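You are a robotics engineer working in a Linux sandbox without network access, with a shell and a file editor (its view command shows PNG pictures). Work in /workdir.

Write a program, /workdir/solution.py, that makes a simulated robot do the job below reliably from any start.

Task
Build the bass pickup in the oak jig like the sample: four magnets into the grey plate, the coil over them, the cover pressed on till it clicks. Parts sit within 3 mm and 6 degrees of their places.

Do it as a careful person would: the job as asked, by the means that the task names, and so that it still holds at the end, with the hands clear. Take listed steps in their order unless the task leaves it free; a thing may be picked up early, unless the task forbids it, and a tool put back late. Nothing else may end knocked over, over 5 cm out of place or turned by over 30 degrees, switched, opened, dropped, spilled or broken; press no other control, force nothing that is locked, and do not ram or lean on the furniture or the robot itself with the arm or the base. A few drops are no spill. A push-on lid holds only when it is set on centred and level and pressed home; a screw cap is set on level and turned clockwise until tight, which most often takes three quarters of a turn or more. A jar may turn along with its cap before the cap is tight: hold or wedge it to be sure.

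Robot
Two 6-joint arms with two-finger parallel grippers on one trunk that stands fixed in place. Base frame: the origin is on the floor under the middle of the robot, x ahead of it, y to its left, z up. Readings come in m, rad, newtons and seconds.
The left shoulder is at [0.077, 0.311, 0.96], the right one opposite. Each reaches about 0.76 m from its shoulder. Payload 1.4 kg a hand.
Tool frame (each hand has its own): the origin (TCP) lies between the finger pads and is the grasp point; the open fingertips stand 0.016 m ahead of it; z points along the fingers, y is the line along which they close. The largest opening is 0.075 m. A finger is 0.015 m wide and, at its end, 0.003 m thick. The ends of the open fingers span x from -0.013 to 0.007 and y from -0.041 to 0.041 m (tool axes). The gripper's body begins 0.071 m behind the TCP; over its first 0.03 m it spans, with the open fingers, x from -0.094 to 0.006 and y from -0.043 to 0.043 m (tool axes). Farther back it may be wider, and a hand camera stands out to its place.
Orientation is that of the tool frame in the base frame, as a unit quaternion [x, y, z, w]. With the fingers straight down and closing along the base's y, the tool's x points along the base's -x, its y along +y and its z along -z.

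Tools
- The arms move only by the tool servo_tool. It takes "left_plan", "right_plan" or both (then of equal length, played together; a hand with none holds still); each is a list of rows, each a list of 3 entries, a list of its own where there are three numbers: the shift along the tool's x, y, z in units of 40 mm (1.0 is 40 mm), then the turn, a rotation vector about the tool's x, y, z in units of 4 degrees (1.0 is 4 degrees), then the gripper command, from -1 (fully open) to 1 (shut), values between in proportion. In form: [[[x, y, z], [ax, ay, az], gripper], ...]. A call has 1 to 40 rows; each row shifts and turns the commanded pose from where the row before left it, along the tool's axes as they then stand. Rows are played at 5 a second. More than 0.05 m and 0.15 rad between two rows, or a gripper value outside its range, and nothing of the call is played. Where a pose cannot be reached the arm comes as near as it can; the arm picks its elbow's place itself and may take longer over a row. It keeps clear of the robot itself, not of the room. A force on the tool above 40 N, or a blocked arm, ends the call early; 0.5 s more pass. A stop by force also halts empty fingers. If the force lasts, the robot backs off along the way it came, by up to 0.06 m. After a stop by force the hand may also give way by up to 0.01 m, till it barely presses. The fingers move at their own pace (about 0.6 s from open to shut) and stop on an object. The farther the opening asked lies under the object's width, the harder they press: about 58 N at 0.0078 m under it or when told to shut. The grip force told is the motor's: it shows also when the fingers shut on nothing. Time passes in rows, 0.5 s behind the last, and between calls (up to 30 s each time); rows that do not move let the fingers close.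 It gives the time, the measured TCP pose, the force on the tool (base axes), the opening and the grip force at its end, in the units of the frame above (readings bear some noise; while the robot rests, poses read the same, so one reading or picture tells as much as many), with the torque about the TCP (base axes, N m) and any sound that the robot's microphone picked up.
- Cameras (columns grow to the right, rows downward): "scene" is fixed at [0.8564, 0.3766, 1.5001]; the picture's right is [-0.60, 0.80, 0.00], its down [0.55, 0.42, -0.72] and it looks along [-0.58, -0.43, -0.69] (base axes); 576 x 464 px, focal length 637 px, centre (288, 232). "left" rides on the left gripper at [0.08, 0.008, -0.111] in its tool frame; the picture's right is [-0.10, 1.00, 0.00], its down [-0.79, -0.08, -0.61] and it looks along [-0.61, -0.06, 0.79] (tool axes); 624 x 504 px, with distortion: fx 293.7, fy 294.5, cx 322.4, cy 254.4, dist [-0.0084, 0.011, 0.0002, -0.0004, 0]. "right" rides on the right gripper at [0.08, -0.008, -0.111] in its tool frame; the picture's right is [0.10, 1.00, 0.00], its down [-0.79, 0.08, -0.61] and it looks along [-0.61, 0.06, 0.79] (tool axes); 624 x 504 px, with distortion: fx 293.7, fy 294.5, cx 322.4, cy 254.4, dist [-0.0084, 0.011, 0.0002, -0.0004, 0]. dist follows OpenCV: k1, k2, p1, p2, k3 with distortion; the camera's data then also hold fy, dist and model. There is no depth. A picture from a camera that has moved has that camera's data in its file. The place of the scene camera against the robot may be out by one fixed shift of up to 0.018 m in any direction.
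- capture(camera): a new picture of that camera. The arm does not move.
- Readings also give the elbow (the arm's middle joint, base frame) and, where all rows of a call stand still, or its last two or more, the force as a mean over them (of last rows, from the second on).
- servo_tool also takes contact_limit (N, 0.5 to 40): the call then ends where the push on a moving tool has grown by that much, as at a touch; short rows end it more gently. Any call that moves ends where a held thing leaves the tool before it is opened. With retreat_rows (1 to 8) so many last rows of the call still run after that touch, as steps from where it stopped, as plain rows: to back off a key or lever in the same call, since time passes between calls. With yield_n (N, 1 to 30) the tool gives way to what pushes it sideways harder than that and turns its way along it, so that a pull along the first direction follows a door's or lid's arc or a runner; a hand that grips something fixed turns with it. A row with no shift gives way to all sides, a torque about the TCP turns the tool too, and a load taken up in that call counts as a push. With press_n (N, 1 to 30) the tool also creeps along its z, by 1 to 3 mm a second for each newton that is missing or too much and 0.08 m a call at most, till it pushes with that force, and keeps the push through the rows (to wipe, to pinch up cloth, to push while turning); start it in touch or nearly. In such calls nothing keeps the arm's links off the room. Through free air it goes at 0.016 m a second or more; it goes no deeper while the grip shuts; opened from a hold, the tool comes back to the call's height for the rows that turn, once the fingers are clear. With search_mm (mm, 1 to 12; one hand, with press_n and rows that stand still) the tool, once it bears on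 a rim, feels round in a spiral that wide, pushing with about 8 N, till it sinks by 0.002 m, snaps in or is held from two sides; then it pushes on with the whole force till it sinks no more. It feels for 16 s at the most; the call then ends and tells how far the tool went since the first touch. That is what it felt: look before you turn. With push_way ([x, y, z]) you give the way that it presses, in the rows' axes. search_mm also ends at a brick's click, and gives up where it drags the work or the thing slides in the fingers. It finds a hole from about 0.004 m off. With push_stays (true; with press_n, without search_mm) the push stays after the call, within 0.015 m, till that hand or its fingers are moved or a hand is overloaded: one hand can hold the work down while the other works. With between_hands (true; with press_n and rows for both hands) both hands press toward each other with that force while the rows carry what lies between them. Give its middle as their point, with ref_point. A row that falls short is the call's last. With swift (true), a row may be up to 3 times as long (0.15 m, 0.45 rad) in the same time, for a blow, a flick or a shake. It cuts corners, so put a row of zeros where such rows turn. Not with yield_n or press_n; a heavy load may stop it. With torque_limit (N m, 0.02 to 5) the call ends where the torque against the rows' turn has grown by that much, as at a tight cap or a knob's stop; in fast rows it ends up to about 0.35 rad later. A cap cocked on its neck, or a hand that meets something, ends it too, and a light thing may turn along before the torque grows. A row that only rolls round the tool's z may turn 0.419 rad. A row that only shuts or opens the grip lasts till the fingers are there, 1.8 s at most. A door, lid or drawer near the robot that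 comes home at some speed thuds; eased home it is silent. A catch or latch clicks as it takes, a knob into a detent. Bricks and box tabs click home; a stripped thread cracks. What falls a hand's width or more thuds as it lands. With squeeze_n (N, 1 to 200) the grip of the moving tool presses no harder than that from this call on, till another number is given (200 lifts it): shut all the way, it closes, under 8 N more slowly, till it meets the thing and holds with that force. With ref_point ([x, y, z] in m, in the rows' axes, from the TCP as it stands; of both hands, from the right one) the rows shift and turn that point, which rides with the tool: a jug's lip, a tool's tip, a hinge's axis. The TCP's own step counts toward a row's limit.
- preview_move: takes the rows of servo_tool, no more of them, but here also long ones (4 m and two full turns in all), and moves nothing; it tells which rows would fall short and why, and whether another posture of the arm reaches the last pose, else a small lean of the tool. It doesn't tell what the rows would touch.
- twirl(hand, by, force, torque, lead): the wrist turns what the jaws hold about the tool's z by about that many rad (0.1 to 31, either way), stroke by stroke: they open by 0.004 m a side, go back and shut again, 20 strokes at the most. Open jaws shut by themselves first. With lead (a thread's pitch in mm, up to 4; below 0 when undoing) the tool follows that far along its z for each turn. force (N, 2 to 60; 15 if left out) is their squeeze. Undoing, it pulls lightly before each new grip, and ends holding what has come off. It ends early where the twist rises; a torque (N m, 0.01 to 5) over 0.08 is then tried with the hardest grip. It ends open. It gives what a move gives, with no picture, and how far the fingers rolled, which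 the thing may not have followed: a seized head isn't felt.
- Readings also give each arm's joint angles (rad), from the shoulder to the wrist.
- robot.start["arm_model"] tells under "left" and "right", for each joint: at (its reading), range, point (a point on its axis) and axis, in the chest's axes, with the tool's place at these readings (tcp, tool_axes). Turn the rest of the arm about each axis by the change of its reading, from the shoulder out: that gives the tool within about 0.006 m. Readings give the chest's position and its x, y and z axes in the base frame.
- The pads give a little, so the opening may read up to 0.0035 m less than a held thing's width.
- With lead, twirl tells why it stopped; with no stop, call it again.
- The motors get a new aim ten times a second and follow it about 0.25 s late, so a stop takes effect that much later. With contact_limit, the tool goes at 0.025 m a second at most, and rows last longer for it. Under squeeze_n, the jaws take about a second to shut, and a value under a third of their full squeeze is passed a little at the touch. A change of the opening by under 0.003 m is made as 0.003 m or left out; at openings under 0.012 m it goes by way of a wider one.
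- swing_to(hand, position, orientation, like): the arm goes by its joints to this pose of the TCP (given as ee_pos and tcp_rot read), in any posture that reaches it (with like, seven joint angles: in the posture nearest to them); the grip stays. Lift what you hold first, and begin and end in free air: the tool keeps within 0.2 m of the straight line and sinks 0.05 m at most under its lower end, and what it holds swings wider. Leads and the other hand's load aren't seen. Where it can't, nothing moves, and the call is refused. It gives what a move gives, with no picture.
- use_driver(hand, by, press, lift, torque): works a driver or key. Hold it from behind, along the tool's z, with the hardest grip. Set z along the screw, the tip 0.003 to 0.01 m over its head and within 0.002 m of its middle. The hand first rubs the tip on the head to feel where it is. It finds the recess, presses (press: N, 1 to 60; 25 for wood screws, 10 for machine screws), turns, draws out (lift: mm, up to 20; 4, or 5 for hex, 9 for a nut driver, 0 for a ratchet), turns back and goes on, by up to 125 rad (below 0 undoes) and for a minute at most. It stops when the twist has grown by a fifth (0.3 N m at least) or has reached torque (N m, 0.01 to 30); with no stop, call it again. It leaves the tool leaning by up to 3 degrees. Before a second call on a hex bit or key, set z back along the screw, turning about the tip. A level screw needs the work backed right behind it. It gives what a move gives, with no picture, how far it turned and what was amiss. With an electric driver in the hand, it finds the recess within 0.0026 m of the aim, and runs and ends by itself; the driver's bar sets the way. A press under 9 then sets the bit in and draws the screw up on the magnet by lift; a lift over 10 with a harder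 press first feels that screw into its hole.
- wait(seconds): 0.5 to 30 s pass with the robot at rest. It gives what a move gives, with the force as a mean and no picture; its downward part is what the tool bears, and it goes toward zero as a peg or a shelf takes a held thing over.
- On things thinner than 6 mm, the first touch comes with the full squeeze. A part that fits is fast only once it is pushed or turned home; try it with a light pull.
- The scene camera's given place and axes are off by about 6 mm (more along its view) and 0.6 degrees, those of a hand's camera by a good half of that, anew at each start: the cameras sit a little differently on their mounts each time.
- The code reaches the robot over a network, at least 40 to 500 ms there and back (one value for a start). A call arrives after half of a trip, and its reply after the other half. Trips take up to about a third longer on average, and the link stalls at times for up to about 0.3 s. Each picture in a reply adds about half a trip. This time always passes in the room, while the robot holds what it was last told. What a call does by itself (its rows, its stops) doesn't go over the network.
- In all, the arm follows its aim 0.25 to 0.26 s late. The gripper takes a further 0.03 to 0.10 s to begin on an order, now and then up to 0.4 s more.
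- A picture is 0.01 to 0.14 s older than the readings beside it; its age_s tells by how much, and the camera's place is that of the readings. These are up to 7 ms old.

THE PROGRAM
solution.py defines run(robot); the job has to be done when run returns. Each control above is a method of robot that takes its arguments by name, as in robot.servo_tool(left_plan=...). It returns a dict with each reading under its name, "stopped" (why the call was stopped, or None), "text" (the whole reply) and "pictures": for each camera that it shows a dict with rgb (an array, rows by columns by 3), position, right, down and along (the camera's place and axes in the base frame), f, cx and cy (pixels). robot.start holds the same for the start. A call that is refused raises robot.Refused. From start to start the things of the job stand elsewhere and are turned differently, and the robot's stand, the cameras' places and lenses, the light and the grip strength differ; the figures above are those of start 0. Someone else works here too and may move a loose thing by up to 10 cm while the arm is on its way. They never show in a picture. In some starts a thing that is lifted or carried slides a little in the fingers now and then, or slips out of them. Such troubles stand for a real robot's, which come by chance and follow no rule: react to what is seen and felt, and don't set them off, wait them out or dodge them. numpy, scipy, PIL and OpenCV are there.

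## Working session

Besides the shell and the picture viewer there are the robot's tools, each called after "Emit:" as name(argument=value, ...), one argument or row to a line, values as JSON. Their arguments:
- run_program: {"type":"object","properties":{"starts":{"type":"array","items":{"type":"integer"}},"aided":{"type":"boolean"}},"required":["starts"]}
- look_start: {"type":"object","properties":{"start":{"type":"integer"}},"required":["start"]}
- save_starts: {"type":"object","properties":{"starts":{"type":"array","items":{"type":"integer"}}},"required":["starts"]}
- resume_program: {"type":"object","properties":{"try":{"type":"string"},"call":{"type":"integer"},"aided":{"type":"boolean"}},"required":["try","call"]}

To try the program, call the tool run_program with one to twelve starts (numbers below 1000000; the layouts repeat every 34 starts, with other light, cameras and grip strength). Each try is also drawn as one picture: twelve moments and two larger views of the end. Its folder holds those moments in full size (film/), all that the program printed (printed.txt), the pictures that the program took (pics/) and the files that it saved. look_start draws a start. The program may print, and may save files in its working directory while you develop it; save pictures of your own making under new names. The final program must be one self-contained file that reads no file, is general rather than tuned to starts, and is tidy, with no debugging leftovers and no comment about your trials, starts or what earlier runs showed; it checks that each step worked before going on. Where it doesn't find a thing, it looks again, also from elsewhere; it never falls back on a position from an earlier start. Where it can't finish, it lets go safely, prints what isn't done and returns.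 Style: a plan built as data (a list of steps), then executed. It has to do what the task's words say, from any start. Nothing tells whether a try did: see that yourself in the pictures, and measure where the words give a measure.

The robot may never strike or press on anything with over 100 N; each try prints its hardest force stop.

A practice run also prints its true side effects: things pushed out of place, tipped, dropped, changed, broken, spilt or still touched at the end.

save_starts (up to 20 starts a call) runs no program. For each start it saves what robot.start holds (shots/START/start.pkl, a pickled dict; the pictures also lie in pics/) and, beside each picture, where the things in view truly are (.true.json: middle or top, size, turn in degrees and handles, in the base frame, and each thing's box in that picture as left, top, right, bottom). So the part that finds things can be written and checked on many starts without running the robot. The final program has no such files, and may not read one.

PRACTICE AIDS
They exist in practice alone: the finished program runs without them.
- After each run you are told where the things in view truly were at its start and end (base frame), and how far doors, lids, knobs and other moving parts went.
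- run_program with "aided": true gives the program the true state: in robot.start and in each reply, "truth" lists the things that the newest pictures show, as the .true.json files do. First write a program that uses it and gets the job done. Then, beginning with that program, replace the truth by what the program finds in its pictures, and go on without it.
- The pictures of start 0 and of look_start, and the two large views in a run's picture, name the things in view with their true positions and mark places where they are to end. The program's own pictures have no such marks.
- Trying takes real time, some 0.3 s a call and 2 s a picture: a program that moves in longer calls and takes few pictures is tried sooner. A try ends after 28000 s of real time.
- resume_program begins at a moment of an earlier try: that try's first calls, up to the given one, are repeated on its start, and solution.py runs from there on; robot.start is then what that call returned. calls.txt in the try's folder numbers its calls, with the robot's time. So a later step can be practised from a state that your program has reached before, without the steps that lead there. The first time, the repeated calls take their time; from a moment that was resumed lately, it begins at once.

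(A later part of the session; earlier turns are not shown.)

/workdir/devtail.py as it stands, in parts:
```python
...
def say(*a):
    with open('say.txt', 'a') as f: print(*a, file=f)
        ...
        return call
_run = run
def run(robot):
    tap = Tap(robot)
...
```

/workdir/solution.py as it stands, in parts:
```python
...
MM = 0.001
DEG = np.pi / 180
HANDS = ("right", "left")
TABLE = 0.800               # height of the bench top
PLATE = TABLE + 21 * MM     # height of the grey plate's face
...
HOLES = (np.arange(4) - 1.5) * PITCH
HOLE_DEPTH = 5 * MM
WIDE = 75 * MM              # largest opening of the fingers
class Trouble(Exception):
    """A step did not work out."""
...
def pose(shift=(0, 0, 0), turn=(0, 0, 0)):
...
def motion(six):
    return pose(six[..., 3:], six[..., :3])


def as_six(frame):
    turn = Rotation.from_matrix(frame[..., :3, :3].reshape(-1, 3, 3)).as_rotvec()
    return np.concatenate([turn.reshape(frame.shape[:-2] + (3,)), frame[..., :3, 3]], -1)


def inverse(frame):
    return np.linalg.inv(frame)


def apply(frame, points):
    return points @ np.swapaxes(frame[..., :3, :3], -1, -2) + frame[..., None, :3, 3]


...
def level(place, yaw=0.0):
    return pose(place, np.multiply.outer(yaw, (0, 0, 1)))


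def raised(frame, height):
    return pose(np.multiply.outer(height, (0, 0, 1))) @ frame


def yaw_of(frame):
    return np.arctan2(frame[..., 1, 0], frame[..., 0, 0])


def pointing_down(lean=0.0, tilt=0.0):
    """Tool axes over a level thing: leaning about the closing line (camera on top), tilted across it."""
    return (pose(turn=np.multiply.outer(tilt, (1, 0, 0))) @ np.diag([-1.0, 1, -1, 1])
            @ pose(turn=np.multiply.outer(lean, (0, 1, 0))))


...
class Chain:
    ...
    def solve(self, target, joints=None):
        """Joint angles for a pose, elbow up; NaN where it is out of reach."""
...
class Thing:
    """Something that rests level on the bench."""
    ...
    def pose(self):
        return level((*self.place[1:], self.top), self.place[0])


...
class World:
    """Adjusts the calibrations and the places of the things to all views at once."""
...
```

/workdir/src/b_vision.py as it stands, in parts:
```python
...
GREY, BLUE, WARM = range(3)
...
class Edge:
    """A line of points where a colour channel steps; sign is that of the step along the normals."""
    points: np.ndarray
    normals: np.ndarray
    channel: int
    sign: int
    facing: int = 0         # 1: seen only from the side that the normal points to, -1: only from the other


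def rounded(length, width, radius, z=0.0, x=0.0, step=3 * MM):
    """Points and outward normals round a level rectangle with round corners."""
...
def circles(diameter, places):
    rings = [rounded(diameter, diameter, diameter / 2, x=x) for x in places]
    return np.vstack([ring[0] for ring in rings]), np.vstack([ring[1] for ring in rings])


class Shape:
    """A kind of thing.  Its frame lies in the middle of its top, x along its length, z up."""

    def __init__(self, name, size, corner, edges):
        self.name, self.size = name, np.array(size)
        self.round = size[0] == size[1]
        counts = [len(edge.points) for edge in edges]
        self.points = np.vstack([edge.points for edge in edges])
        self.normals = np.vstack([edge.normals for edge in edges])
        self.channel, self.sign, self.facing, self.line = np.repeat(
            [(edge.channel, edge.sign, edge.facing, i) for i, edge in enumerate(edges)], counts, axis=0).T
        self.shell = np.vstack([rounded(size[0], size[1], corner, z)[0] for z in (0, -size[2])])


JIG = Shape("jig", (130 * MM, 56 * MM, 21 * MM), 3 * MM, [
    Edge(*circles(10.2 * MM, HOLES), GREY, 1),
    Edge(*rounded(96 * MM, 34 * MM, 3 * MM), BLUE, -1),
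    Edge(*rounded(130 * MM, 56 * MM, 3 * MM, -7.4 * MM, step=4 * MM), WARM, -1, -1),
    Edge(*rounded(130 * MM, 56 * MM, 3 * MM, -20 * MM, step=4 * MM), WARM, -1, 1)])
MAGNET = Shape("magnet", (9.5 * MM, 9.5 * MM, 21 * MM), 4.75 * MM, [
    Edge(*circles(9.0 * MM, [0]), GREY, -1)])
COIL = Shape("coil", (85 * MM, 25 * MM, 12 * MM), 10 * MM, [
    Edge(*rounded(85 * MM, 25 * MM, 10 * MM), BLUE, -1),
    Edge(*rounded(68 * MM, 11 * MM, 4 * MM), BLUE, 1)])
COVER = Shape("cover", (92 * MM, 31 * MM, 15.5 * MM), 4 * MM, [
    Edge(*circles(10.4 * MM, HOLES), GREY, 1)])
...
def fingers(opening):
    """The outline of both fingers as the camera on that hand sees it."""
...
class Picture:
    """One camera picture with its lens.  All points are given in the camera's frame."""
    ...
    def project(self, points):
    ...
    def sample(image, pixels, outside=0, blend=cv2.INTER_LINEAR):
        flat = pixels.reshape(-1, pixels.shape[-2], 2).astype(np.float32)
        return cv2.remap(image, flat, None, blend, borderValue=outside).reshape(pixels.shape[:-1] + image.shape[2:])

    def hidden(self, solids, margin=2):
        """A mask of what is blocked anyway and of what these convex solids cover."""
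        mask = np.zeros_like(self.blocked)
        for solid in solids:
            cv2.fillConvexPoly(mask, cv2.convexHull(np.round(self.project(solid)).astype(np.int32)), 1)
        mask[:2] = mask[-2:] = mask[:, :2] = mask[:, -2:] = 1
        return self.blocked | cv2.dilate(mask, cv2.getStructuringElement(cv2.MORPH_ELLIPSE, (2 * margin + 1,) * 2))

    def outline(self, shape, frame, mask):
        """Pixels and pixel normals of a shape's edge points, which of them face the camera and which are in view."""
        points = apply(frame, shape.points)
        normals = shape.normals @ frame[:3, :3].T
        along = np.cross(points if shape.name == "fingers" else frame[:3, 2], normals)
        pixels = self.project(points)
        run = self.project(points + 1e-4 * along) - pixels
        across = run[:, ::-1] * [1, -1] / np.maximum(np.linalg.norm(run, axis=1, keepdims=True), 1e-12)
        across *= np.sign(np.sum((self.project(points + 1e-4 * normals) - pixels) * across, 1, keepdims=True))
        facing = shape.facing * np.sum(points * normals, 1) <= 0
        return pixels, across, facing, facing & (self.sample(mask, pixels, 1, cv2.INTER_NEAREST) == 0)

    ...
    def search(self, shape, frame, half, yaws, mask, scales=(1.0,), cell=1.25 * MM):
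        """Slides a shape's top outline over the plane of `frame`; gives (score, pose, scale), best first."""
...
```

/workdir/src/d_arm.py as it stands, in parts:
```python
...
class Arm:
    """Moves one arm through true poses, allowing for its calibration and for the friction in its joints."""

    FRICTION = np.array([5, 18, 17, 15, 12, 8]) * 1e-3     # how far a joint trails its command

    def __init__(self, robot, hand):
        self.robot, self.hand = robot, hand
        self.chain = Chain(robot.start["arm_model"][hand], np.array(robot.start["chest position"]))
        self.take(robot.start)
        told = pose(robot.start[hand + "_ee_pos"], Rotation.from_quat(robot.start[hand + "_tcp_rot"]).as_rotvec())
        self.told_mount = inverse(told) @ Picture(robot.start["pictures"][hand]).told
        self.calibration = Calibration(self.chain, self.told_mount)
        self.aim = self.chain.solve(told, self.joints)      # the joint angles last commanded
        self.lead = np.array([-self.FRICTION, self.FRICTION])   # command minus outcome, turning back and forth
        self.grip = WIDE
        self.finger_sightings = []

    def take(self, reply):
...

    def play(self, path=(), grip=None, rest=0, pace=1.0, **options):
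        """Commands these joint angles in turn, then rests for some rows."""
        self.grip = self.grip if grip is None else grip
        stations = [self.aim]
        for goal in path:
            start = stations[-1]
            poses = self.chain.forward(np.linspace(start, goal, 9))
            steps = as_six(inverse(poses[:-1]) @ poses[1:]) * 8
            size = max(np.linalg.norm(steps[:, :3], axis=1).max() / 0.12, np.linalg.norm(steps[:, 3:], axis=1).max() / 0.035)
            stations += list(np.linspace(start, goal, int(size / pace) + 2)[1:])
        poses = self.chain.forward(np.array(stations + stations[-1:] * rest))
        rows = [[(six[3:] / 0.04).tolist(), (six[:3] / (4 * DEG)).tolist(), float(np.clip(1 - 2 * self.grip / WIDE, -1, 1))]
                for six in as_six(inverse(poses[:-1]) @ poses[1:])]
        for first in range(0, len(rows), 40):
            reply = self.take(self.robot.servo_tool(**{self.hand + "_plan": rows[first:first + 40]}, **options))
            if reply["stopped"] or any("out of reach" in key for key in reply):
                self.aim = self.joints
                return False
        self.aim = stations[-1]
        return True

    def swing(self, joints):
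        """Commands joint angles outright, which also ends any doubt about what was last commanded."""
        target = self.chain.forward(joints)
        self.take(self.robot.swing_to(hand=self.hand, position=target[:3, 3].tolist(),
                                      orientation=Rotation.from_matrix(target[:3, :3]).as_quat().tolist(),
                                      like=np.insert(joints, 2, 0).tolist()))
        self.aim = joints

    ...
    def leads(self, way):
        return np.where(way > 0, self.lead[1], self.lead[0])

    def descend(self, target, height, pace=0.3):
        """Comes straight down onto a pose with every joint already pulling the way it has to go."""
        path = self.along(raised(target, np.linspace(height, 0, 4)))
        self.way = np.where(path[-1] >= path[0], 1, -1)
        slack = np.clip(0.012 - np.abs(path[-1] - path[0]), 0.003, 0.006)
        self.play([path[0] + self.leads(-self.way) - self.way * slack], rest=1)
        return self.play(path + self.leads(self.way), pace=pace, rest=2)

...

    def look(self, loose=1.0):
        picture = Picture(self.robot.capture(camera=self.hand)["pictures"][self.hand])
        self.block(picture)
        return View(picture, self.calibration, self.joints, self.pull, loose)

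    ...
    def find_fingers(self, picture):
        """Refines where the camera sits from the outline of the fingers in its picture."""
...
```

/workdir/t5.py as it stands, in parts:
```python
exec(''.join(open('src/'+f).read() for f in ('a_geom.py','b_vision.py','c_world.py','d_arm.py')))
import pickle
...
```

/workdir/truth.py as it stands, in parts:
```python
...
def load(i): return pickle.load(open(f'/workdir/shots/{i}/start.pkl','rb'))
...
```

```bash
cd /workdir/src && python3 - <<'EOF'
s=open('b_vision.py').read()
s=s.replace('''    facing: int = 0         # 1: seen only from the side that the normal points to, -1: only from the other
''','''    slant: tuple = (-99, 99)    # it shows to rays that cross it outward by so much for each unit that they fall
''')
s=s.replace('''    def __init__(self, name, size, corner, edges):
        self.name, self.size = name, np.array(size)''','''    def __init__(self, name, size, corner, edges):
        self.name, self.size, self.corner = name, np.array(size), corner''')
s=s.replace('''        self.channel, self.sign, self.facing, self.line = np.repeat(
            [(edge.channel, edge.sign, edge.facing, i) for i, edge in enumerate(edges)], counts, axis=0).T
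''','''        self.channel, self.sign, self.line = np.repeat(
            [(edge.channel, edge.sign, i) for i, edge in enumerate(edges)], counts, axis=0).T
        self.slant = np.repeat([edge.slant for edge in edges], counts, axis=0).T
''')
s=s.replace('''    Edge(*rounded(130 * MM, 56 * MM, 3 * MM, -7.4 * MM, step=4 * MM), WARM, -1, -1),
    Edge(*rounded(130 * MM, 56 * MM, 3 * MM, -20 * MM, step=4 * MM), WARM, -1, 1)])''','''    Edge(*rounded(130 * MM, 56 * MM, 3 * MM, -7.3 * MM, step=4 * MM), WARM, -1, (0, 0.9)),
    Edge(*rounded(130 * MM, 56 * MM, 3 * MM, -20.5 * MM, step=4 * MM), WARM, -1, (-99, 0))])
SAMPLE = Shape("sample", (98 * MM, 38 * MM, 29 * MM), 3 * MM, [
    Edge(*circles(9.0 * MM, HOLES), GREY, -1)])''')
s=s.replace('''        facing = shape.facing * np.sum(points * normals, 1) <= 0
''','''        slant = np.sum(points * normals, 1) / np.maximum(np.abs(points @ frame[:3, 2]), 0.01)
        facing = (slant > shape.slant[0]) & (slant < shape.slant[1])
''')
open('b_vision.py','w').write(s)

s=open('d_arm.py').read()
s=s.replace('''    FRICTION = np.array([5, 18, 17, 15, 12, 8]) * 1e-3     # how far a joint trails its command
''','''    FRICTION = np.array([4, 18, 12, 13, 10, 6]) * 1e-3     # how far a joint trails its command
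''')
a=s.index('    def descend(');b=s.index('    def look(')
s=s[:a]+'''    def descend(self, target, further=0.0, height=20 * MM):
        """Comes straight down onto a pose with every joint already pulling its way, and maybe creeps further."""
        path = self.along(raised(target, np.linspace(height, 0, 5)))
        self.way = np.where(path[-1] >= path[0], 1, -1)
        slack = np.clip(0.012 - np.abs(path[-1] - path[0]), 0.003, 0.006)
        self.play([path[0] + self.leads(-self.way) - self.way * slack], rest=1)
        if further:
            depths = np.r_[0, 0, np.linspace(0, further, int(further / (3 * MM)) + 2)[1:]]
            path = np.vstack([path, self.along(raised(target, -depths))])
        return self.play(path + self.leads(self.way), rest=2)

    def learn(self, target, share=1.0):
        """Notes by how much the joints have missed the target of the last descent."""
        goal, reached = self.along(np.array([target, self.tool]))
        self.lead[(self.way > 0).astype(int), np.arange(6)] += share * np.clip(goal - reached, -0.03, 0.03)

    def rise(self, height):
        """Goes straight up by that much, or as far as the arm reaches."""
        path = self.calibration.joints(raised(self.tool, np.linspace(0, height, 6)), self.joints)
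        path = path[np.logical_and.accumulate(self.chain.room(path) > np.minimum(-0.1, self.chain.room(self.joints) - 0.01))]
        if len(path) > 1:
            way = np.clip((path[-1] - path[0]) / 0.015, -1, 1)
            self.play(path + np.abs(way) * self.leads(way), rest=1)

    def relax(self):
        """Stops pushing on whatever the hand touches."""
        self.swing(self.joints)

    def press(self, force, **options):
        """Pushes straight down with that force, then relaxes; gives the reply of the push."""
        reply = self.take(self.robot.servo_tool(**{self.hand + "_plan": [self.row(np.zeros(6))] * 3}, press_n=force,
                                                push_way=(-self.tool[2, :3]).tolist(), **options))
        self.relax()
        return reply

'''+s[b:]
s=s.replace('''        rows = [[(six[3:] / 0.04).tolist(), (six[:3] / (4 * DEG)).tolist(), float(np.clip(1 - 2 * self.grip / WIDE, -1, 1))]
                for six in as_six(inverse(poses[:-1]) @ poses[1:])]
''','''        rows = [self.row(six) for six in as_six(inverse(poses[:-1]) @ poses[1:])]
''')
s=s.replace('''    def play(self''','''    def row(self, six):
        return [(six[3:] / 0.04).tolist(), (six[:3] / (4 * DEG)).tolist(), float(1 - 2 * self.grip / WIDE)]

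    def play(self''')
s=s.replace('''                self.aim = self.joints
                return False
        self.aim = stations[-1]
        return True
''','''                self.relax()
                raise Trouble(f"the {self.hand} arm was stopped on its way")
        self.aim = stations[-1]
''').replace("        return self.play(path + self.leads(self.way), rest=2)","        self.play(path + self.leads(self.way), rest=2)")
s=s.replace("        self.finger_sightings = []\n","        self.way = np.ones(6)       # which way each joint turned in the last descent\n        self.finger_sightings = []\n        self.load = None            # the shape of what the fingers hold, and its pose in the tool frame\n")
open('d_arm.py','w').write(s)
EOF
cat > e_bench.py <<'EOF'

# ---------------------------------------------------------------- room to move

def hand_surface(opening):
    """Points on the fingers, the gripper's body, its camera and the wrist, in the tool frame."""
    points = []
    for z in (16, 12, 8, 3, -3, -9, -15, -22, -29, -36, -43, -50, -57, -64):
        back = np.interp(z, (-64, -29, 8, 16), (-94, -45, -13, -6))
        thick = np.interp(z, (-60, -12, 16), (27, 7.5, 3))
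        for x in np.linspace(back, 6.5, 4 if z > -20 else 2):
            points += [(x, side * (opening / 2 / MM + y), z) for side in (1, -1) for y in (0, thick / 2, thick)]
    points += itertools.product((-94, -45, 6), np.linspace(-43, 43, 11), (-71, -101))
    points += itertools.product((62, 98), (-24, -8, 8, 24), (-95, -130))
    points += itertools.product((-78, -8), (-35, 0, 35), (-130, -170))
    return np.array(points) * MM


class Bench:
    """Knows how near a point is to the things on the bench, and to tall clutter."""

    CELL = 10 * MM
    XS, YS = np.arange(0.2, 0.85, CELL), np.arange(-0.5, 0.5, CELL)
    ZS = TABLE + np.arange(35, 106, 10) * MM
    LOW = TABLE + 13 * MM       # flat clutter is not mapped: only the fingertips go below this

    def __init__(self):
        self.voxels = np.stack(np.meshgrid(self.XS, self.YS, self.ZS, indexing="ij"), -1)
        self.suspect = np.zeros(self.voxels.shape[:3], bool)
        self.empty = np.zeros(self.voxels.shape[:3], bool)
        self.heights = np.full(self.voxels.shape[:2], self.ZS[-3])

    def carve(self, view, mask):
        """Space through which the bare bench top shows is empty."""
        picture = view.picture
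        grey, warm = (cv2.blur(picture.channels[channel], (3, 3)) for channel in (GREY, WARM))
        clutter = cv2.dilate(((warm > 0.22 * (grey + 20)) | (grey > 225)).astype(np.uint8), np.ones((5, 5)))
        points = apply(inverse(view.camera), self.voxels.reshape(len(self.XS), -1, 3))
        pixels = picture.project(points)
        seen = (picture.sample(mask, pixels, 1, cv2.INTER_NEAREST) == 0) & (points[..., 2] > 0.05)
        hit = picture.sample(clutter, pixels, 0, cv2.INTER_NEAREST) > 0
        self.suspect |= (seen & hit).reshape(self.empty.shape)
        self.empty |= (seen & ~hit).reshape(self.empty.shape)

    def map(self, things):
        """Tall clutter is what has never shown as empty, from the bench top up, where no known thing stands."""
        layers = np.logical_and.accumulate(self.suspect & ~self.empty, -1).sum(-1)
        for thing in things:
            layers[self.gap(thing, self.voxels[:, :, 0] * [1, 1, 0]) < 10 * MM] = 0
        self.heights = cv2.dilate(np.r_[self.LOW, self.ZS + 5 * MM][layers], np.ones((3, 3)))

    @staticmethod
    def gap(thing, points):
        local = apply(inverse(thing.pose), points)
        beyond = np.abs(local[..., :2]) - (thing.shape.size[:2] / 2 - thing.shape.corner)
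        aside = np.linalg.norm(np.maximum(beyond, 0), axis=-1) + np.minimum(beyond.max(-1), 0) - thing.shape.corner
        return np.maximum(aside, local[..., 2])

    def gaps(self, tools, points, things):
        """For each tool pose, the least distance of these points of the hand to the clutter and to each thing."""
        placed = apply(tools, points)
        rows = np.clip(np.round((placed[..., 0] - self.XS[0]) / self.CELL).astype(int), 0, len(self.XS) - 1)
        columns = np.clip(np.round((placed[..., 1] - self.YS[0]) / self.CELL).astype(int), 0, len(self.YS) - 1)
        ground = self.heights[rows, columns]
        ground[(ground == self.LOW) & (np.linalg.norm(points[:, [0, 2]], axis=1) < 50 * MM)] = TABLE - 5 * MM
        return np.stack([(placed[..., 2] - ground).min(-1)] + [self.gap(thing, placed).min(-1) for thing in things], -1)


# ---------------------------------------------------------------- choosing how to hold a part

@dataclass
class Handling:
    """How one kind of part is held and put in."""
    leans: np.ndarray           # leans of the hand worth trying
    tilts: tuple                # by how much the part may be tilted as it goes in, for the sake of reach
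    tips: float                 # height of the fingertips over the part's foot
    plays: tuple                # how much wider than the part the fingers may open
    entry: float                # height over its seat at which it first has to fit
    accuracy: float             # how near it has to be aimed to go in


HANDLING = {
    MAGNET: Handling(np.arange(-40, 31, 5) * DEG, (0,), 9.5 * MM, (14 * MM, 9 * MM, 6 * MM), HOLE_DEPTH, 0.6 * MM),
    COIL: Handling(np.arange(-40, 36, 5) * DEG, (0, 4, -4, 8, -8), 3 * MM, (14 * MM, 8 * MM), 16 * MM, 0.6 * MM),
    COVER: Handling(np.arange(-40, 36, 5) * DEG, (0, 4, -4, 8, -8), 5 * MM, (14 * MM, 8 * MM), 12 * MM, 0.6 * MM),
}


def grasp(shape, lean):
    """The tool's pose in the frame of a part that it holds."""
    tool = pointing_down(lean) @ pose((0, 0, -11 * MM))
    lowest = apply(tool, np.array([[-6, 0, 16], [6, 0, 16]]) * MM)[..., 2].min(-1)
    return raised(tool, HANDLING[shape].tips - shape.size[2] - lowest)


@dataclass
class Posture:
    """One way for a hand to stand at a part."""
    cost: float
    turn: np.ndarray            # from the part's own frame to the one in which it is held
    opening: float


def postures(arm, bench, things, shape, frame, grasps, tilts=(0,)):
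    """For each grasp, the easiest posture in which this arm has the part at that frame."""
    yaws = np.arange(0, 360, 10 if shape.round else 180) * DEG
    yaw, tilt = (grid.ravel() for grid in np.meshgrid(yaws, np.array(tilts) * DEG))
    turns = level((0, 0, 0), yaw) @ pose(turn=np.outer(tilt, (1, 0, 0)))
    tools = frame @ turns @ grasps[:, None]
    room = np.minimum(*(arm.chain.room(arm.calibration.joints(raised(tools, height))) + allowance
                        for height, allowance in ((0, 0), (28 * MM, 0.03))))
    plays = HANDLING[shape].plays
    costs = np.full(room.shape + (len(plays),), np.inf)
    fine = room > 0.03
    for index, play in enumerate(plays):
        gaps = bench.gaps(tools[fine], hand_surface(shape.size[1] + play), things)
        cramped = 3 * np.sum((1 - np.minimum(gaps / (9 * MM), 1)) ** 2, -1) + 0.4 * index
        costs[fine, index] = np.where(gaps.min(-1) > 1 * MM, cramped, np.inf)
    costs += (3 * (1 - np.minimum(room / 0.3, 1)) ** 2 - 0.2 * np.minimum(room, 0.6) + (tilt / (7 * DEG)) ** 2)[..., None]
    best = [np.unravel_index(cost.argmin(), cost.shape) for cost in costs]
    return [Posture(cost[i, j], turns[i], shape.size[1] + plays[j]) for cost, (i, j) in zip(costs, best)]


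@dataclass
class Transfer:
    """One way to take a part from one place to another."""
    cost: float
    arm: Arm
    grasp: np.ndarray
    take: Posture
    put: Posture

EOF
cat > f_job.py <<'EOF'

# ---------------------------------------------------------------- the job

class Job:
    """The two arms at work, and what they know of the bench."""

    def __init__(self, robot):
        self.robot = robot
        self.arms = [Arm(robot, hand) for hand in HANDS]
        self.world, self.bench = World(), Bench()
        self.jig = self.sample = None
        self.loose = []         # parts that still lie about
        self.fitted = {}        # parts in the jig, by their seats
        self.working = None     # the arm that is over the bench
        self.order = None       # the holes in the order in which they are filled

    @property
    def things(self):
        return [thing for thing in (self.jig, self.sample, *self.loose, *self.fitted.values()) if thing]

    # ------------------------------------------------------------ getting about

    def travel(self, arm, goal, grip=None):
        """Goes to these joint angles in an arch that is high enough for all that is in the way."""
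        points = hand_surface(max(arm.opening, grip or 0))
        if arm.load:
            points = np.vstack([points, apply(arm.load[1], arm.load[0].shell)])
        share = (1 - np.cos(np.linspace(0, np.pi, 25)))[:, None] / 2
        arch = np.sqrt(np.sin(np.pi * share)) * [0, -1, 0, 0, 0, 0]
        paths = np.array([arm.joints + (goal - arm.joints) * share + height * arch for height in np.arange(0, 0.6, 0.05)])
        paths = np.clip(paths, arm.chain.low + 0.01, arm.chain.high - 0.01)
        tools = arm.calibration.tool(paths)
        gaps = self.bench.gaps(tools, points, self.things).min(-1)
        run = np.r_[0, np.cumsum(np.linalg.norm(np.diff(apply(tools[0], points), axis=0), axis=-1).max(-1))]
        wanted = np.minimum(25 * MM, np.minimum(gaps[0, 0] + 0.3 * run, gaps[0, -1] + 0.3 * (run[-1] - run)))
        path = paths[np.argmax(np.minimum((gaps - wanted).min(-1), -1 * MM))]
        path = path[[4, 8, 12, 16, 20, 24]] if run[-1] > 40 * MM else path[[12, 24]]
        way = np.clip((path[-1] - path[-2]) / 0.01, -1, 1)
        path[-1] = np.clip(path[-1] + np.abs(way) * arm.leads(way), arm.chain.low + 0.01, arm.chain.high - 0.01)
        arm.play(path, grip, rest=2)

    def park(self, arm):
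        side = np.sign(arm.chain.points[0, 1])
        self.travel(arm, arm.chain.solve(level((0.22, 0.47 * side, 1.0)) @ pointing_down()))
        arm.swing(arm.aim)

    def call_in(self, arm):
        """Makes way for this arm."""
        if self.working not in (None, arm):
            self.park(self.working)
        self.working = arm

    def go_look(self, arm, point, distance, yaw=None):
        """Points a hand camera at a spot, as steeply as the arm allows; yaw is a wish for the hand."""
        yaws, leans = (grid.ravel() * DEG for grid in np.meshgrid(np.arange(-150, 151, 10), np.arange(-40, 41, 10)))
        cameras = level((0, 0, 0), yaws) @ pointing_down(leans) @ arm.calibration.mount
        rays = cameras[:, :3, :3] @ np.array([0, -0.33, 0.944])
        cameras[:, :3, 3] = point - distance * rays
        tools = cameras @ inverse(arm.calibration.mount)
        joints = arm.calibration.joints(tools)
        gaps = self.bench.gaps(tools, hand_surface(arm.opening), self.things).min(-1)
        cost = np.arccos(-rays[:, 2]) + (0 if yaw is None else 0.5 * np.abs(yaws - yaw))
        cost[(arm.chain.room(joints) < 0.08) | (gaps < 20 * MM)] = np.inf
        if np.isfinite(cost.min()):
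            self.call_in(arm)
            self.travel(arm, joints[cost.argmin()])
            return self.observe(arm)
        return None

    # ------------------------------------------------------------ seeing

    def mask(self, arm, view, thing=None):
        """What the hand, its load and nearer things hide of a thing."""
        camera = view.camera
        solids = [apply(inverse(view.calibration.mount) @ arm.load[1], arm.load[0].shell)] if arm and arm.load else []
        for other in self.things if thing else ():
            nearer = np.linalg.norm((other.pose - camera)[:3, 3]) < np.linalg.norm((thing.pose - camera)[:3, 3])
            shell = apply(inverse(camera) @ other.pose, other.shape.shell)
            if (other.top > thing.top + 2 * MM or nearer and other.top >= thing.top) and shell[:, 2].min() > 0.02:
                solids.append(shell)
        return view.picture.hidden(solids)

    def spot(self, view, thing, mask, reach):
        """Looks for a thing near its known place: None if that is out of view, else its sighting or False."""
        picture, shape = view.picture, thing.shape
        frame = inverse(view.camera) @ thing.pose
        _, _, facing, visible = picture.outline(shape, frame, mask)
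        distance = np.linalg.norm(frame[:3, 3])
        if (visible.sum() < (0.2 if shape is JIG else 0.6) * facing.sum() or distance > 0.45
                or view.camera[2, 3] - thing.top < 0.2 * distance or frame[2, 3] < 0.5 * distance):
            return None
        if reach:
            yaws = [0] if shape.round else np.arange(-6, 7, 3) * DEG
            matches = [match for match in picture.search(shape, frame, (reach, reach), yaws, mask) if match[0] > 0.4]
            if not matches:
                return False
            frame = max(matches, key=lambda match: match[0] - 0.2 * np.linalg.norm((match[1] - frame)[:3, 3]) / reach)[1]
        turn = 0.003 if shape.round else 0.015
        sighting = picture.fit(shape, frame, np.array([turn] * 3 + [2 * MM] * 3), mask)
        return sighting if sighting.found > (0.8 if shape is COVER else 0.65) else False

    def observe(self, arm, loose=1.0, target=None):
        """Takes a picture and measures all known things in it."""
        view = arm.look(loose)
        for thing in self.things:
            steady = thing is self.jig and sum(v.calibration is view.calibration and thing in v.sightings for v in self.world.views) > 2
            reach = 0 if steady else 25 * MM if thing is self.jig else 14 * MM if thing is target else 7 * MM
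            if thing is self.jig or view.sightings or self.jig and thing is not self.sample:
                sighting = self.spot(view, thing, self.mask(arm, view, thing), reach)
                if sighting:
                    self.world.accept(view, thing, sighting)
        arm.stray = view.stray
        if view.sightings and not arm.load:
            self.bench.carve(view, view.picture.hidden([]))
        return view

    def find_jig(self, views):
        """Searches the whole bench for the jig, then calibrates both arms on it."""
        centre = level((0.5, 0, PLATE))
        for view in views:
            picture, mask = view.picture, view.picture.hidden([])
            for _, frame, scale in picture.search(JIG, inverse(view.camera) @ centre, (0.22, 0.33), np.arange(0, 180, 5) * DEG,
                                                  mask, (0.94, 1, 1.06), 1.6 * MM)[:3]:
                frame[:3, 3] /= scale
                sighting = picture.fit(JIG, frame, np.array([0.05] * 3 + [5 * MM] * 3), mask, 5)
                if sighting.seen > 0.8 and sighting.found > 0.82:
                    self.jig = Thing(JIG, level((*(view.camera @ sighting.pose)[:2, 3], PLATE), yaw_of(view.camera @ sighting.pose) % np.pi))
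                    return self.world.accept(view, self.jig, sighting)
        return False

    def anchor(self, view):
        """Measures the jig in a view whose pose is still rough."""
        picture, mask = view.picture, view.picture.hidden([])
        for score, frame, scale in picture.search(JIG, inverse(view.camera) @ self.jig.pose, (45 * MM, 45 * MM), np.arange(-9, 10, 3) * DEG,
                                                  mask, (0.88, 0.92, 0.96, 1, 1.04, 1.08, 1.12))[:1]:
            frame[:3, 3] /= scale
            sighting = picture.fit(JIG, frame, np.array([0.05] * 3 + [5 * MM] * 3), mask, 5)
            if sighting.seen > 0.7 and sighting.found > 0.8:
                self.world.accept(view, self.jig, sighting)

    def candidates(self, views, shape, top):
        """All places where the views agree on a thing of this shape, best first."""
        region = level((self.jig.place[1] - 0.06, self.jig.place[2] + 0.03, top))
        yaws = [0] if shape.round else np.arange(0, 180, 4) * DEG
        found = []
        for view in views:
            for score, frame, _ in view.picture.search(shape, inverse(view.camera) @ region, (0.22, 0.35), yaws, view.picture.hidden([]))[:12]:
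                if score > 0.5 and np.linalg.norm(frame[:3, 3]) < 0.45:
                    found.append((score, Thing(shape, view.camera @ frame)))
        rated = []
        for _, thing in sorted(found, key=lambda entry: -entry[0]):
            if any(np.linalg.norm(thing.place[1:] - other.place[1:]) < 7 * MM for _, other, _ in rated):
                continue
            if any(self.bench.gap(other, thing.pose[None, :3, 3] * [1, 1, 0])[0] < 3 * MM for other in self.things):
                continue
            sightings = {view: self.spot(view, thing, self.mask(None, view, thing), 5 * MM) for view in views}
            votes = [sighting.found if sighting else 0 for sighting in sightings.values() if sighting is not None]
            rated.append((sum(votes) / (len(votes) + 1), thing, sightings))
        return sorted(rated, key=lambda entry: -entry[0])

    def take_in(self, views, wanted):
        """Finds the loose parts anew in these views."""
        self.loose = []
        for shape, count in ([] if self.sample else [(SAMPLE, 1)]) + wanted:
            rated = self.candidates(views, shape, TABLE + shape.size[2]) if count else []
            say(shape.name, [(round(r, 2), (t.place * [57.3, 1000, 1000]).round()) for r, t, _ in rated[:count + 3]])  # DEV
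            for rating, thing, sightings in rated[:count]:
                if rating > 0.4:
                    for view, sighting in sightings.items():
                        if sighting:
                            self.world.accept(view, thing, sighting)
                    if shape is SAMPLE:
                        self.sample = thing
                    else:
                        self.loose.append(thing)
        for view in views:
            self.bench.carve(view, view.picture.hidden([]))
        self.bench.map(self.things)
        return len(self.loose) == sum(count for _, count in wanted)

    def survey(self):
        """Calibrates the arms and finds the jig and all parts."""
        for arm in self.arms:
            arm.find_fingers(Picture(self.robot.start["pictures"][arm.hand]))
            arm.grip = 20 * MM
            self.park(arm)
        views = []
        for arm in self.arms:
            side = np.sign(arm.chain.points[0, 1])
            own = [self.go_look(arm, np.array([x, y * side, PLATE]), 0.31, yaw * side * DEG)
                   for x, y, yaw in ((0.47, 0.18, 0), (0.44, 0.0, 70))]
            own = [view for view in own if view]
            for view in own:
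                arm.find_fingers(view.picture)
            if not self.jig and not self.find_jig(own):
                raise Trouble("the jig is nowhere to be seen")
            for distance, yaw in ((0.25, 90), (0.22, -40)):
                own.append(self.go_look(arm, self.jig.pose[:3, 3], distance, yaw * side * DEG))
            for view in own[::-1]:
                if view and self.jig not in view.sightings:
                    self.anchor(view)
            views += [view for view in own if view]
        if not self.take_in(views, [(COIL, 1), (COVER, 1), (MAGNET, 4)]):
            raise Trouble("not all parts are to be seen")

    # ------------------------------------------------------------ handling

    def seat(self, shape, hole=None):
        """Where a part belongs."""
        if shape is MAGNET:
            return self.jig.pose @ pose((HOLES[hole], 0, shape.size[2] - HOLE_DEPTH))
        tops = np.array([self.fitted[index].place[1:] for index in range(4)])
        along = HOLES @ tops
        return level((*tops.mean(0), PLATE + shape.size[2]), np.arctan2(along[1], along[0]))

    def transfers(self, thing, source, goal, tilts=(0,), others=None):
        """All ways to take a part from one frame to another, best first."""
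        others = [other for other in self.things if other is not thing] if others is None else others
        leans = HANDLING[thing.shape].leans
        grasps = grasp(thing.shape, leans)
        liking = (0.3 if thing.shape.round else 1.0) * ((leans - 15 * DEG) / (50 * DEG)) ** 2
        ways = []
        for arm in self.arms:
            takes = postures(arm, self.bench, others, thing.shape, source, grasps)
            puts = postures(arm, self.bench, others, thing.shape, goal, grasps, tilts)
            ways += [Transfer(0.7 * take.cost + put.cost + extra + 0.2 * (arm is not self.working), arm, hold, take, put)
                     for hold, take, put, extra in zip(grasps, takes, puts, liking)]
        return sorted(ways, key=lambda way: way.cost)

    def free_spots(self, thing):
        """Places on the near half of the bench with room for a part, the roomiest first."""
        spots = np.array(list(itertools.product(np.arange(0.33, 0.5, 0.02), np.arange(-0.16, 0.17, 0.02), [TABLE])))
        space = np.min([self.bench.gap(other, spots) for other in self.things if other is not thing], 0)
        space = np.minimum(space - thing.shape.size[0] / 2, 50 * MM) - 0.05 * np.linalg.norm(spots[:, :2] - [0.4, 0], axis=1)
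        chosen = []
        for spot in spots[np.argsort(-space)][:np.sum(space > 0)]:
            if len(chosen) < 4 and all(np.linalg.norm(spot - other) > 50 * MM for other in chosen):
                chosen.append(spot)
        yaws = [0] if thing.shape.round else np.arange(0, 180, 30) * DEG
        return [level(spot + [0, 0, thing.shape.size[2]], yaw) for spot in chosen for yaw in yaws]

    def aim_at(self, arm, target, point, accuracy, tries, watch=None):
        """Repeats a descent onto target() till the given point of the tool arrives within the accuracy."""
        for attempt in range(tries):
            arm.descend(target())
            view = self.observe(arm, target=watch)
            if watch and watch not in view.sightings:
                raise Trouble(f"the {watch.shape.name} is no longer where it was")
            if arm.load:
                self.check_load(arm, view)
            miss = apply(arm.tool, point) - apply(target(), point)
            say('  aim', (miss.mean(0) * 1000).round(2), np.abs(miss[:, :2]).max().round(5) * 1000, arm.leads(arm.way) * 1000)  # DEV
            close = np.linalg.norm(miss[:, :2], axis=1).max() < accuracy and abs(miss[:, 2].mean()) < 2 * MM
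            arm.learn(target(), 0.4 if close else 1.0 if attempt == 0 else 0.7)
            if close:
                return True
        return False

    def check_load(self, arm, view):
        """Measures how the part sits in the fingers."""
        shape, seat = arm.load
        if arm.opening < shape.size[1] - 4 * MM:
            arm.load = None
            raise Trouble(f"the {shape.name} has slipped out of the fingers")
        picture, mount = view.picture, arm.calibration.mount
        mask = 0 * picture.blocked if shape.round else picture.hidden([])
        doubt = np.array([0.003, 0.003, 0.003, 1 * MM, 1 * MM, 1 * MM] if shape.round else [0.005, 0.02, 0.005, 2 * MM, 1 * MM, 1 * MM])
        sighting = picture.fit(shape, inverse(mount) @ seat, doubt, mask, either=shape is not COIL)
        say('  load', round(sighting.seen, 2), round(sighting.found, 2), as_six(inverse(seat) @ mount @ sighting.pose) * 1000, arm.opening)  # DEV
        if sighting.found > 0.6:
            arm.load = shape, mount @ sighting.pose

    def pick(self, thing, way):
        arm, shape = way.arm, thing.shape
        self.call_in(arm)
        tips = np.array([[0, 0, 11 * MM]])
        above = shape.size[2] - HANDLING[shape].tips + 5 * MM

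        def target(height=0.0):
            return raised(thing.pose @ way.take.turn @ way.grasp, height)

        self.travel(arm, arm.along(target(above + 15 * MM)), way.take.opening)
        if thing not in self.observe(arm, target=thing).sightings:
            raise Trouble(f"the {shape.name} is no longer where it was")
        margin = (way.take.opening - shape.size[1]) / 2
        self.aim_at(arm, lambda: target(above), tips, 0.6 * margin, 3, thing)
        self.aim_at(arm, target, tips, 2.2 * MM, 3, thing)
        seat = inverse(arm.tool) @ thing.pose @ way.take.turn
        arm.play(grip=0, rest=5)
        self.loose.remove(thing)
        say('  seat', as_six(way.grasp @ seat) * 1000)  # DEV
        slip = as_six(way.grasp @ seat) * [0, 1, 0, 1, 0, 1]     # the pads centre and square the part
        arm.load = shape, inverse(way.grasp) @ motion(slip)
        arm.rise(35 * MM)
        self.check_load(arm, self.observe(arm))

    def release(self, arm, opening):
        arm.relax()
        arm.play(grip=opening, rest=4)
        arm.load = None
        arm.rise(30 * MM)

    def set_down(self, way, frame):
        """Stands the part that the hand holds on the bench."""
        arm, shape = way.arm, way.arm.load[0]

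        def target(height=0.0):
            return raised(frame @ way.put.turn @ inverse(arm.load[1]), height)

        self.travel(arm, arm.along(target(28 * MM)))
        self.aim_at(arm, lambda: target(6 * MM), arm.load[1][None, :3, 3], 4 * MM, 2)
        arm.descend(target(1 * MM), 5 * MM)
        thing = Thing(shape, level((*(arm.tool @ arm.load[1])[:2, 3], frame[2, 3]), yaw_of(arm.tool @ arm.load[1])))
        self.release(arm, way.put.opening)
        self.loose.append(thing)
        if thing not in self.observe(arm, target=thing).sightings:
            raise Trouble(f"the {shape.name} does not stand where it was put down")
        return thing

    def insert(self, way, hole):
        """Lowers the part that the hand holds into its seat, and lets go."""
        arm, shape = way.arm, way.arm.load[0]
        handling = HANDLING[shape]
        reach = np.array([[-1, 0, 0], [1, 0, 0]]) * (0 if shape.round else HOLES[-1]) - [0, 0, shape.size[2]]
        foot = pose((0, 0, -shape.size[2]))

        def target(height):
            return raised(self.seat(shape, hole) @ foot @ way.put.turn @ inverse(arm.load[1] @ foot), height)

        def over_seat():
            return (arm.tool @ arm.load[1] @ foot)[2, 3] - (self.seat(shape, hole) @ foot)[2, 3]

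        hover = handling.entry + 4 * MM
        self.travel(arm, arm.along(target(max(hover, 18 * MM) + 12 * MM)))
        self.check_load(arm, self.observe(arm))
        for attempt in range(5):
            self.aim_at(arm, lambda: target(hover), apply(arm.load[1], reach), handling.accuracy, 4)
            arm.descend(target(handling.entry - 1.5 * MM), 7 * MM)
            self.check_load(arm, self.observe(arm, 3))
            say('  over seat', over_seat() * 1000, (apply(arm.tool @ arm.load[1], reach) - apply(self.seat(shape, hole), reach)).mean(0) * 1000)  # DEV
            if shape is MAGNET and attempt and over_seat() > 0.5 * handling.entry:
                arm.press(4, search_mm=3)
                self.check_load(arm, self.observe(arm, 3))
                say('  over seat after search', over_seat() * 1000)  # DEV
            if over_seat() < handling.entry - 2.5 * MM:
                break
            arm.rise(10 * MM)
        else:
            raise Trouble(f"the {shape.name} does not go in")
        if over_seat() > 1.5 * MM:
            depths = np.linspace(0, over_seat() + 2 * MM, int(over_seat() / (3 * MM)) + 3)
            path = arm.along(raised(arm.tool, -depths))
            arm.play(arm.aim + path - path[0], rest=2)
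            self.check_load(arm, self.observe(arm, 3))
            say('  over seat finally', over_seat() * 1000)  # DEV
        self.release(arm, way.put.opening)

    def fit(self, shape, hole=None):
        """Brings a part of this shape into its seat, by way of a better place to take it from if need be."""
        seat, tilts = self.seat(shape, hole), HANDLING[shape].tilts
        choices = [(self.transfers(thing, thing.pose, seat, tilts)[0], thing) for thing in self.loose if thing.shape is shape]
        way, thing = min(choices, key=lambda choice: choice[0].cost)
        say('direct', [round(c[0].cost, 2) for c in choices])  # DEV
        if way.cost > 3.5:
            relays = [(self.transfers(thing, thing.pose, spot)[0], self.transfers(thing, spot, seat, tilts)[0], spot)
                      for spot in self.free_spots(thing)]
            first, second, spot = min(relays, key=lambda relay: relay[0].cost + relay[1].cost)
            say('relay', first.cost, second.cost, spot[:3, 3])  # DEV
            if first.cost + second.cost + 1.5 < way.cost:
                self.pick(thing, first)
                thing = self.set_down(first, spot)
                way = self.transfers(thing, thing.pose, self.seat(shape, hole), tilts)[0]
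        if not np.isfinite(way.cost):
            raise Trouble(f"neither arm can bring the {shape.name} to the jig")
        say('FIT', shape.name, hole, way.arm.hand, 'cost %.2f %.2f %.2f' % (way.cost, way.take.cost, way.put.cost), 'lean', np.arcsin(way.grasp[2, 0]) / DEG, 'yaws', yaw_of(thing.pose @ way.take.turn) / DEG, yaw_of(seat @ way.put.turn) / DEG, 'tilt', way.put.turn[2, 1] / DEG, way.take.opening, way.put.opening)  # DEV
        self.pick(thing, way)
        self.insert(way, hole)
        key = hole if shape is MAGNET else shape.name
        self.fitted[key] = Thing(shape, self.seat(shape, hole))
        view = self.observe(way.arm, target=self.fitted[key])
        for k, t in self.fitted.items(): say('  fitted', k, t in view.sightings, (inverse(self.jig.pose) @ t.pose)[:3, 3] * 1000, (t.place[0] - self.jig.place[0]) / DEG)  # DEV

    def fit_magnet(self, number):
        if self.order is None:
            hardness = []
            for hole, neighbour in ((3, 2), (0, 1)):
                others = [self.jig, self.sample, Thing(MAGNET, self.seat(MAGNET, neighbour))]
                grasps = grasp(MAGNET, HANDLING[MAGNET].leans)
                hardness.append(min(way.cost for arm in self.arms for way in postures(
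                    arm, self.bench, [other for other in others if other], MAGNET, self.seat(MAGNET, hole), grasps)))
            self.order = (0, 1, 2, 3) if hardness[0] < hardness[1] else (3, 2, 1, 0)
            say('order', hardness)  # DEV
        self.fit(MAGNET, self.order[number])

    def press_cover(self):
        cover = self.fitted["cover"]
        arm = self.working
        arm.play(grip=0, rest=4)
        target = arm.tool.copy()
        tips = apply(target, np.array([[-6, 0, 16], [6, 0, 16]]) * MM)
        target[:3, 3] += cover.pose[:3, 3] - tips[tips[:, 2].argmin()]
        self.aim_at(arm, lambda: raised(target, 10 * MM), np.zeros((1, 3)), 1.5 * MM, 3)
        for force in (8, 16, 24, 30):
            say(arm.press(force)["text"].split("\n")[-6:])
            self.observe(arm, 5)
            say('tips', apply(arm.tool, np.array([[-6, 0, 16], [6, 0, 16]]) * MM)[:, 2].min() - PLATE)
        arm.rise(30 * MM)
        self.observe(arm)
        self.go_look(arm, cover.pose[:3, 3], 0.2, 0)
        self.park(arm)


def run(robot):
    job = Job(robot)
    job.survey()
    for number in range(4):
        job.fit_magnet(number)
    job.fit(COIL)
    job.fit(COVER)
    job.press_cover()
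EOF
cd /workdir; cat > mk.sh <<'EOF'
cd /workdir; cat src/[a-g]_*.py "$@" devtail.py > solution.py; python3 -m py_compile solution.py
EOF
python3 - <<'EOF'
s=open('/workdir/devtail.py').read()
s=s.replace("_run = run\n","""_accept = World.accept
def accept(self, view, thing, sighting, *a):
    c = self.cost; pre = as_six(inverse(sighting.pose) @ inverse(view.camera) @ thing.pose) * 1000
    ok = _accept(self, view, thing, sighting, *a)
    say('      ', thing.shape.name, 'seen %.2f found %.2f' % (sighting.seen, sighting.found), 'ok' if ok else 'REJECTED', 'dc %.1f' % (self.cost - c), pre.round(1), (thing.place * [57.3, 1000, 1000]).round(1))
    return ok
World.accept = accept
_run = run
""")
open('/workdir/devtail.py','w').write(s)
EOF
cat > replay.py <<'EOF'
import sys,pickle,os,time,runpy
run=sys.argv[1];st,L=pickle.load(open(f'/workdir/runs/{run}/log.pkl','rb'))
class End(BaseException): pass
class Fake:
    class Refused(Exception): pass
    start=st;i=0
    def __getattr__(s,name):
        def call(**kw):
            if s.i>=len(L) or (len(sys.argv)>2 and s.i>=int(sys.argv[2])): raise End('log ends')
            n,k,r=L[s.i];s.i+=1
            if n!=name: raise End(f'diverged at {s.i}: {n} vs {name}')
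            if isinstance(r,str): raise s.Refused(r)
            return r
        return call
os.makedirs('/workdir/rp',exist_ok=True);os.chdir('/workdir/rp')
if os.path.exists('say.txt'): os.remove('say.txt')
G={'__name__':'sol'};exec(compile(open('/workdir/solution.py').read(),'/workdir/solution.py','exec'),G)
JOBS=[]
_i=G['Job'].__init__
def init(s,r): _i(s,r);JOBS.append(s)
G['Job'].__init__=init
t=time.time()
try: G['_run'](G['Tap'](Fake()))
except End as e: print(e)
except G['Trouble'] as e: print('Trouble',e)
print('cpu',round(time.time()-t,1));job=JOBS[0]
if len(sys.argv)>3: globals().update({k:v for k,v in G.items() if not k.startswith('__')});exec(open('/workdir/'+sys.argv[3]).read())
EOF
sh mk.sh
```

```text
(no output)
```

Emit:
run_program(
  starts=[4],
)

```text
start 4: the program ran to its end; ended at 258 s after 135 calls; force stops 0; side effects: none; picture: runs/014_start4/film.png
truly, at the start (base frame, m): copper coil middle [0.458, 0.086, 0.806], turned 154.0 degrees; rod magnet middle [0.313, 0.065, 0.81], turned -119.0 degrees; rod magnet middle [0.373, -0.177, 0.81], turned 71.0 degrees; rod magnet middle [0.496, -0.029, 0.81], turned -16.0 degrees; rod magnet middle [0.363, -0.123, 0.81], turned 26.0 degrees; black pickup cover middle [0.342, -0.019, 0.808], turned 86.0 degrees; mounted sample pickup middle [0.43, -0.2, 0.814], turned -90.0 degrees; grey bobbin plate middle [0.435, -0.05, 0.817], turned -90.0 degrees; ink pad lid middle [0.535, -0.115, 0.814], turned to -0.0 degrees (shut 0.0, open 115.0); black ink pad middle [0.537, -0.115, 0.806], turned -90.0 degrees; rubber stamp middle [0.55, -0.01, 0.839], turned -90.0 degrees; mahogany offcut middle [0.63, -0.24, 0.822], turned -90.0 degrees; maple finish sample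 middle [0.62, 0.17, 0.806], turned -86.0 degrees
truly, at the end (base frame, m): copper coil middle [0.458, 0.086, 0.806], turned 154.0 degrees; rod magnet middle [0.435, -0.079, 0.826], turned -98.0 degrees; rod magnet middle [0.373, -0.177, 0.81], turned 71.0 degrees; rod magnet middle [0.496, -0.029, 0.81], turned -16.0 degrees; rod magnet middle [0.433, -0.054, 0.826], turned 1.0 degrees; black pickup cover middle [0.342, -0.019, 0.808], turned 86.0 degrees; ink pad lid middle [0.535, -0.115, 0.814], turned to -0.0 degrees (shut 0.0, open 115.0); black ink pad middle [0.537, -0.115, 0.806], turned -90.0 degrees; rubber stamp middle [0.55, -0.01, 0.839], turned -90.0 degrees; grey bobbin plate middle [0.435, -0.051, 0.817], turned -90.0 degrees; mounted sample pickup middle [0.43, -0.2, 0.814], turned -90.0 degrees; mahogany offcut middle [0.63, -0.24, 0.822], turned -90.0 degrees; sanding block middle [0.71, -0.11, 0.815], turned 0.0 degrees; open wax tin middle [0.71, 0.0, 0.81], turned -105.0 degrees; maple finish sample middle [0.62, 0.17, 0.806], turned -86.0 degrees; yellow foam wax applicator middle [0.85, -0.15, 0.814]
truly, parts that move: ink pad lid turns from 0 (shut) to 115 (open) degrees: -0 at the start, -0 to -0 on the way, -0 at the end
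Traceback (most recent call last):
  File "solution.py", line 1247, in run
    try: _run(tap)
         ~~~~^^^^^
  File "solution.py", line 1211, in run
    job.fit_magnet(number)
    ~~~~~~~~~~~~~~^^^^^^^^
  File "solution.py", line 1187, in fit_magnet
    self.fit(MAGNET, self.order[number])
    ~~~~~~~~^^^^^^^^^^^^^^^^^^^^^^^^^^^^
  File "solution.py", line 1170, in fit
    self.pick(thing, way)
    ~~~~~~~~~^^^^^^^^^^^^
  File "solution.py", line 1078, in pick
    raise Trouble(f"the {shape.name} is no longer where it was")
<run_path>.Trouble: the magnet is no longer where it was
```

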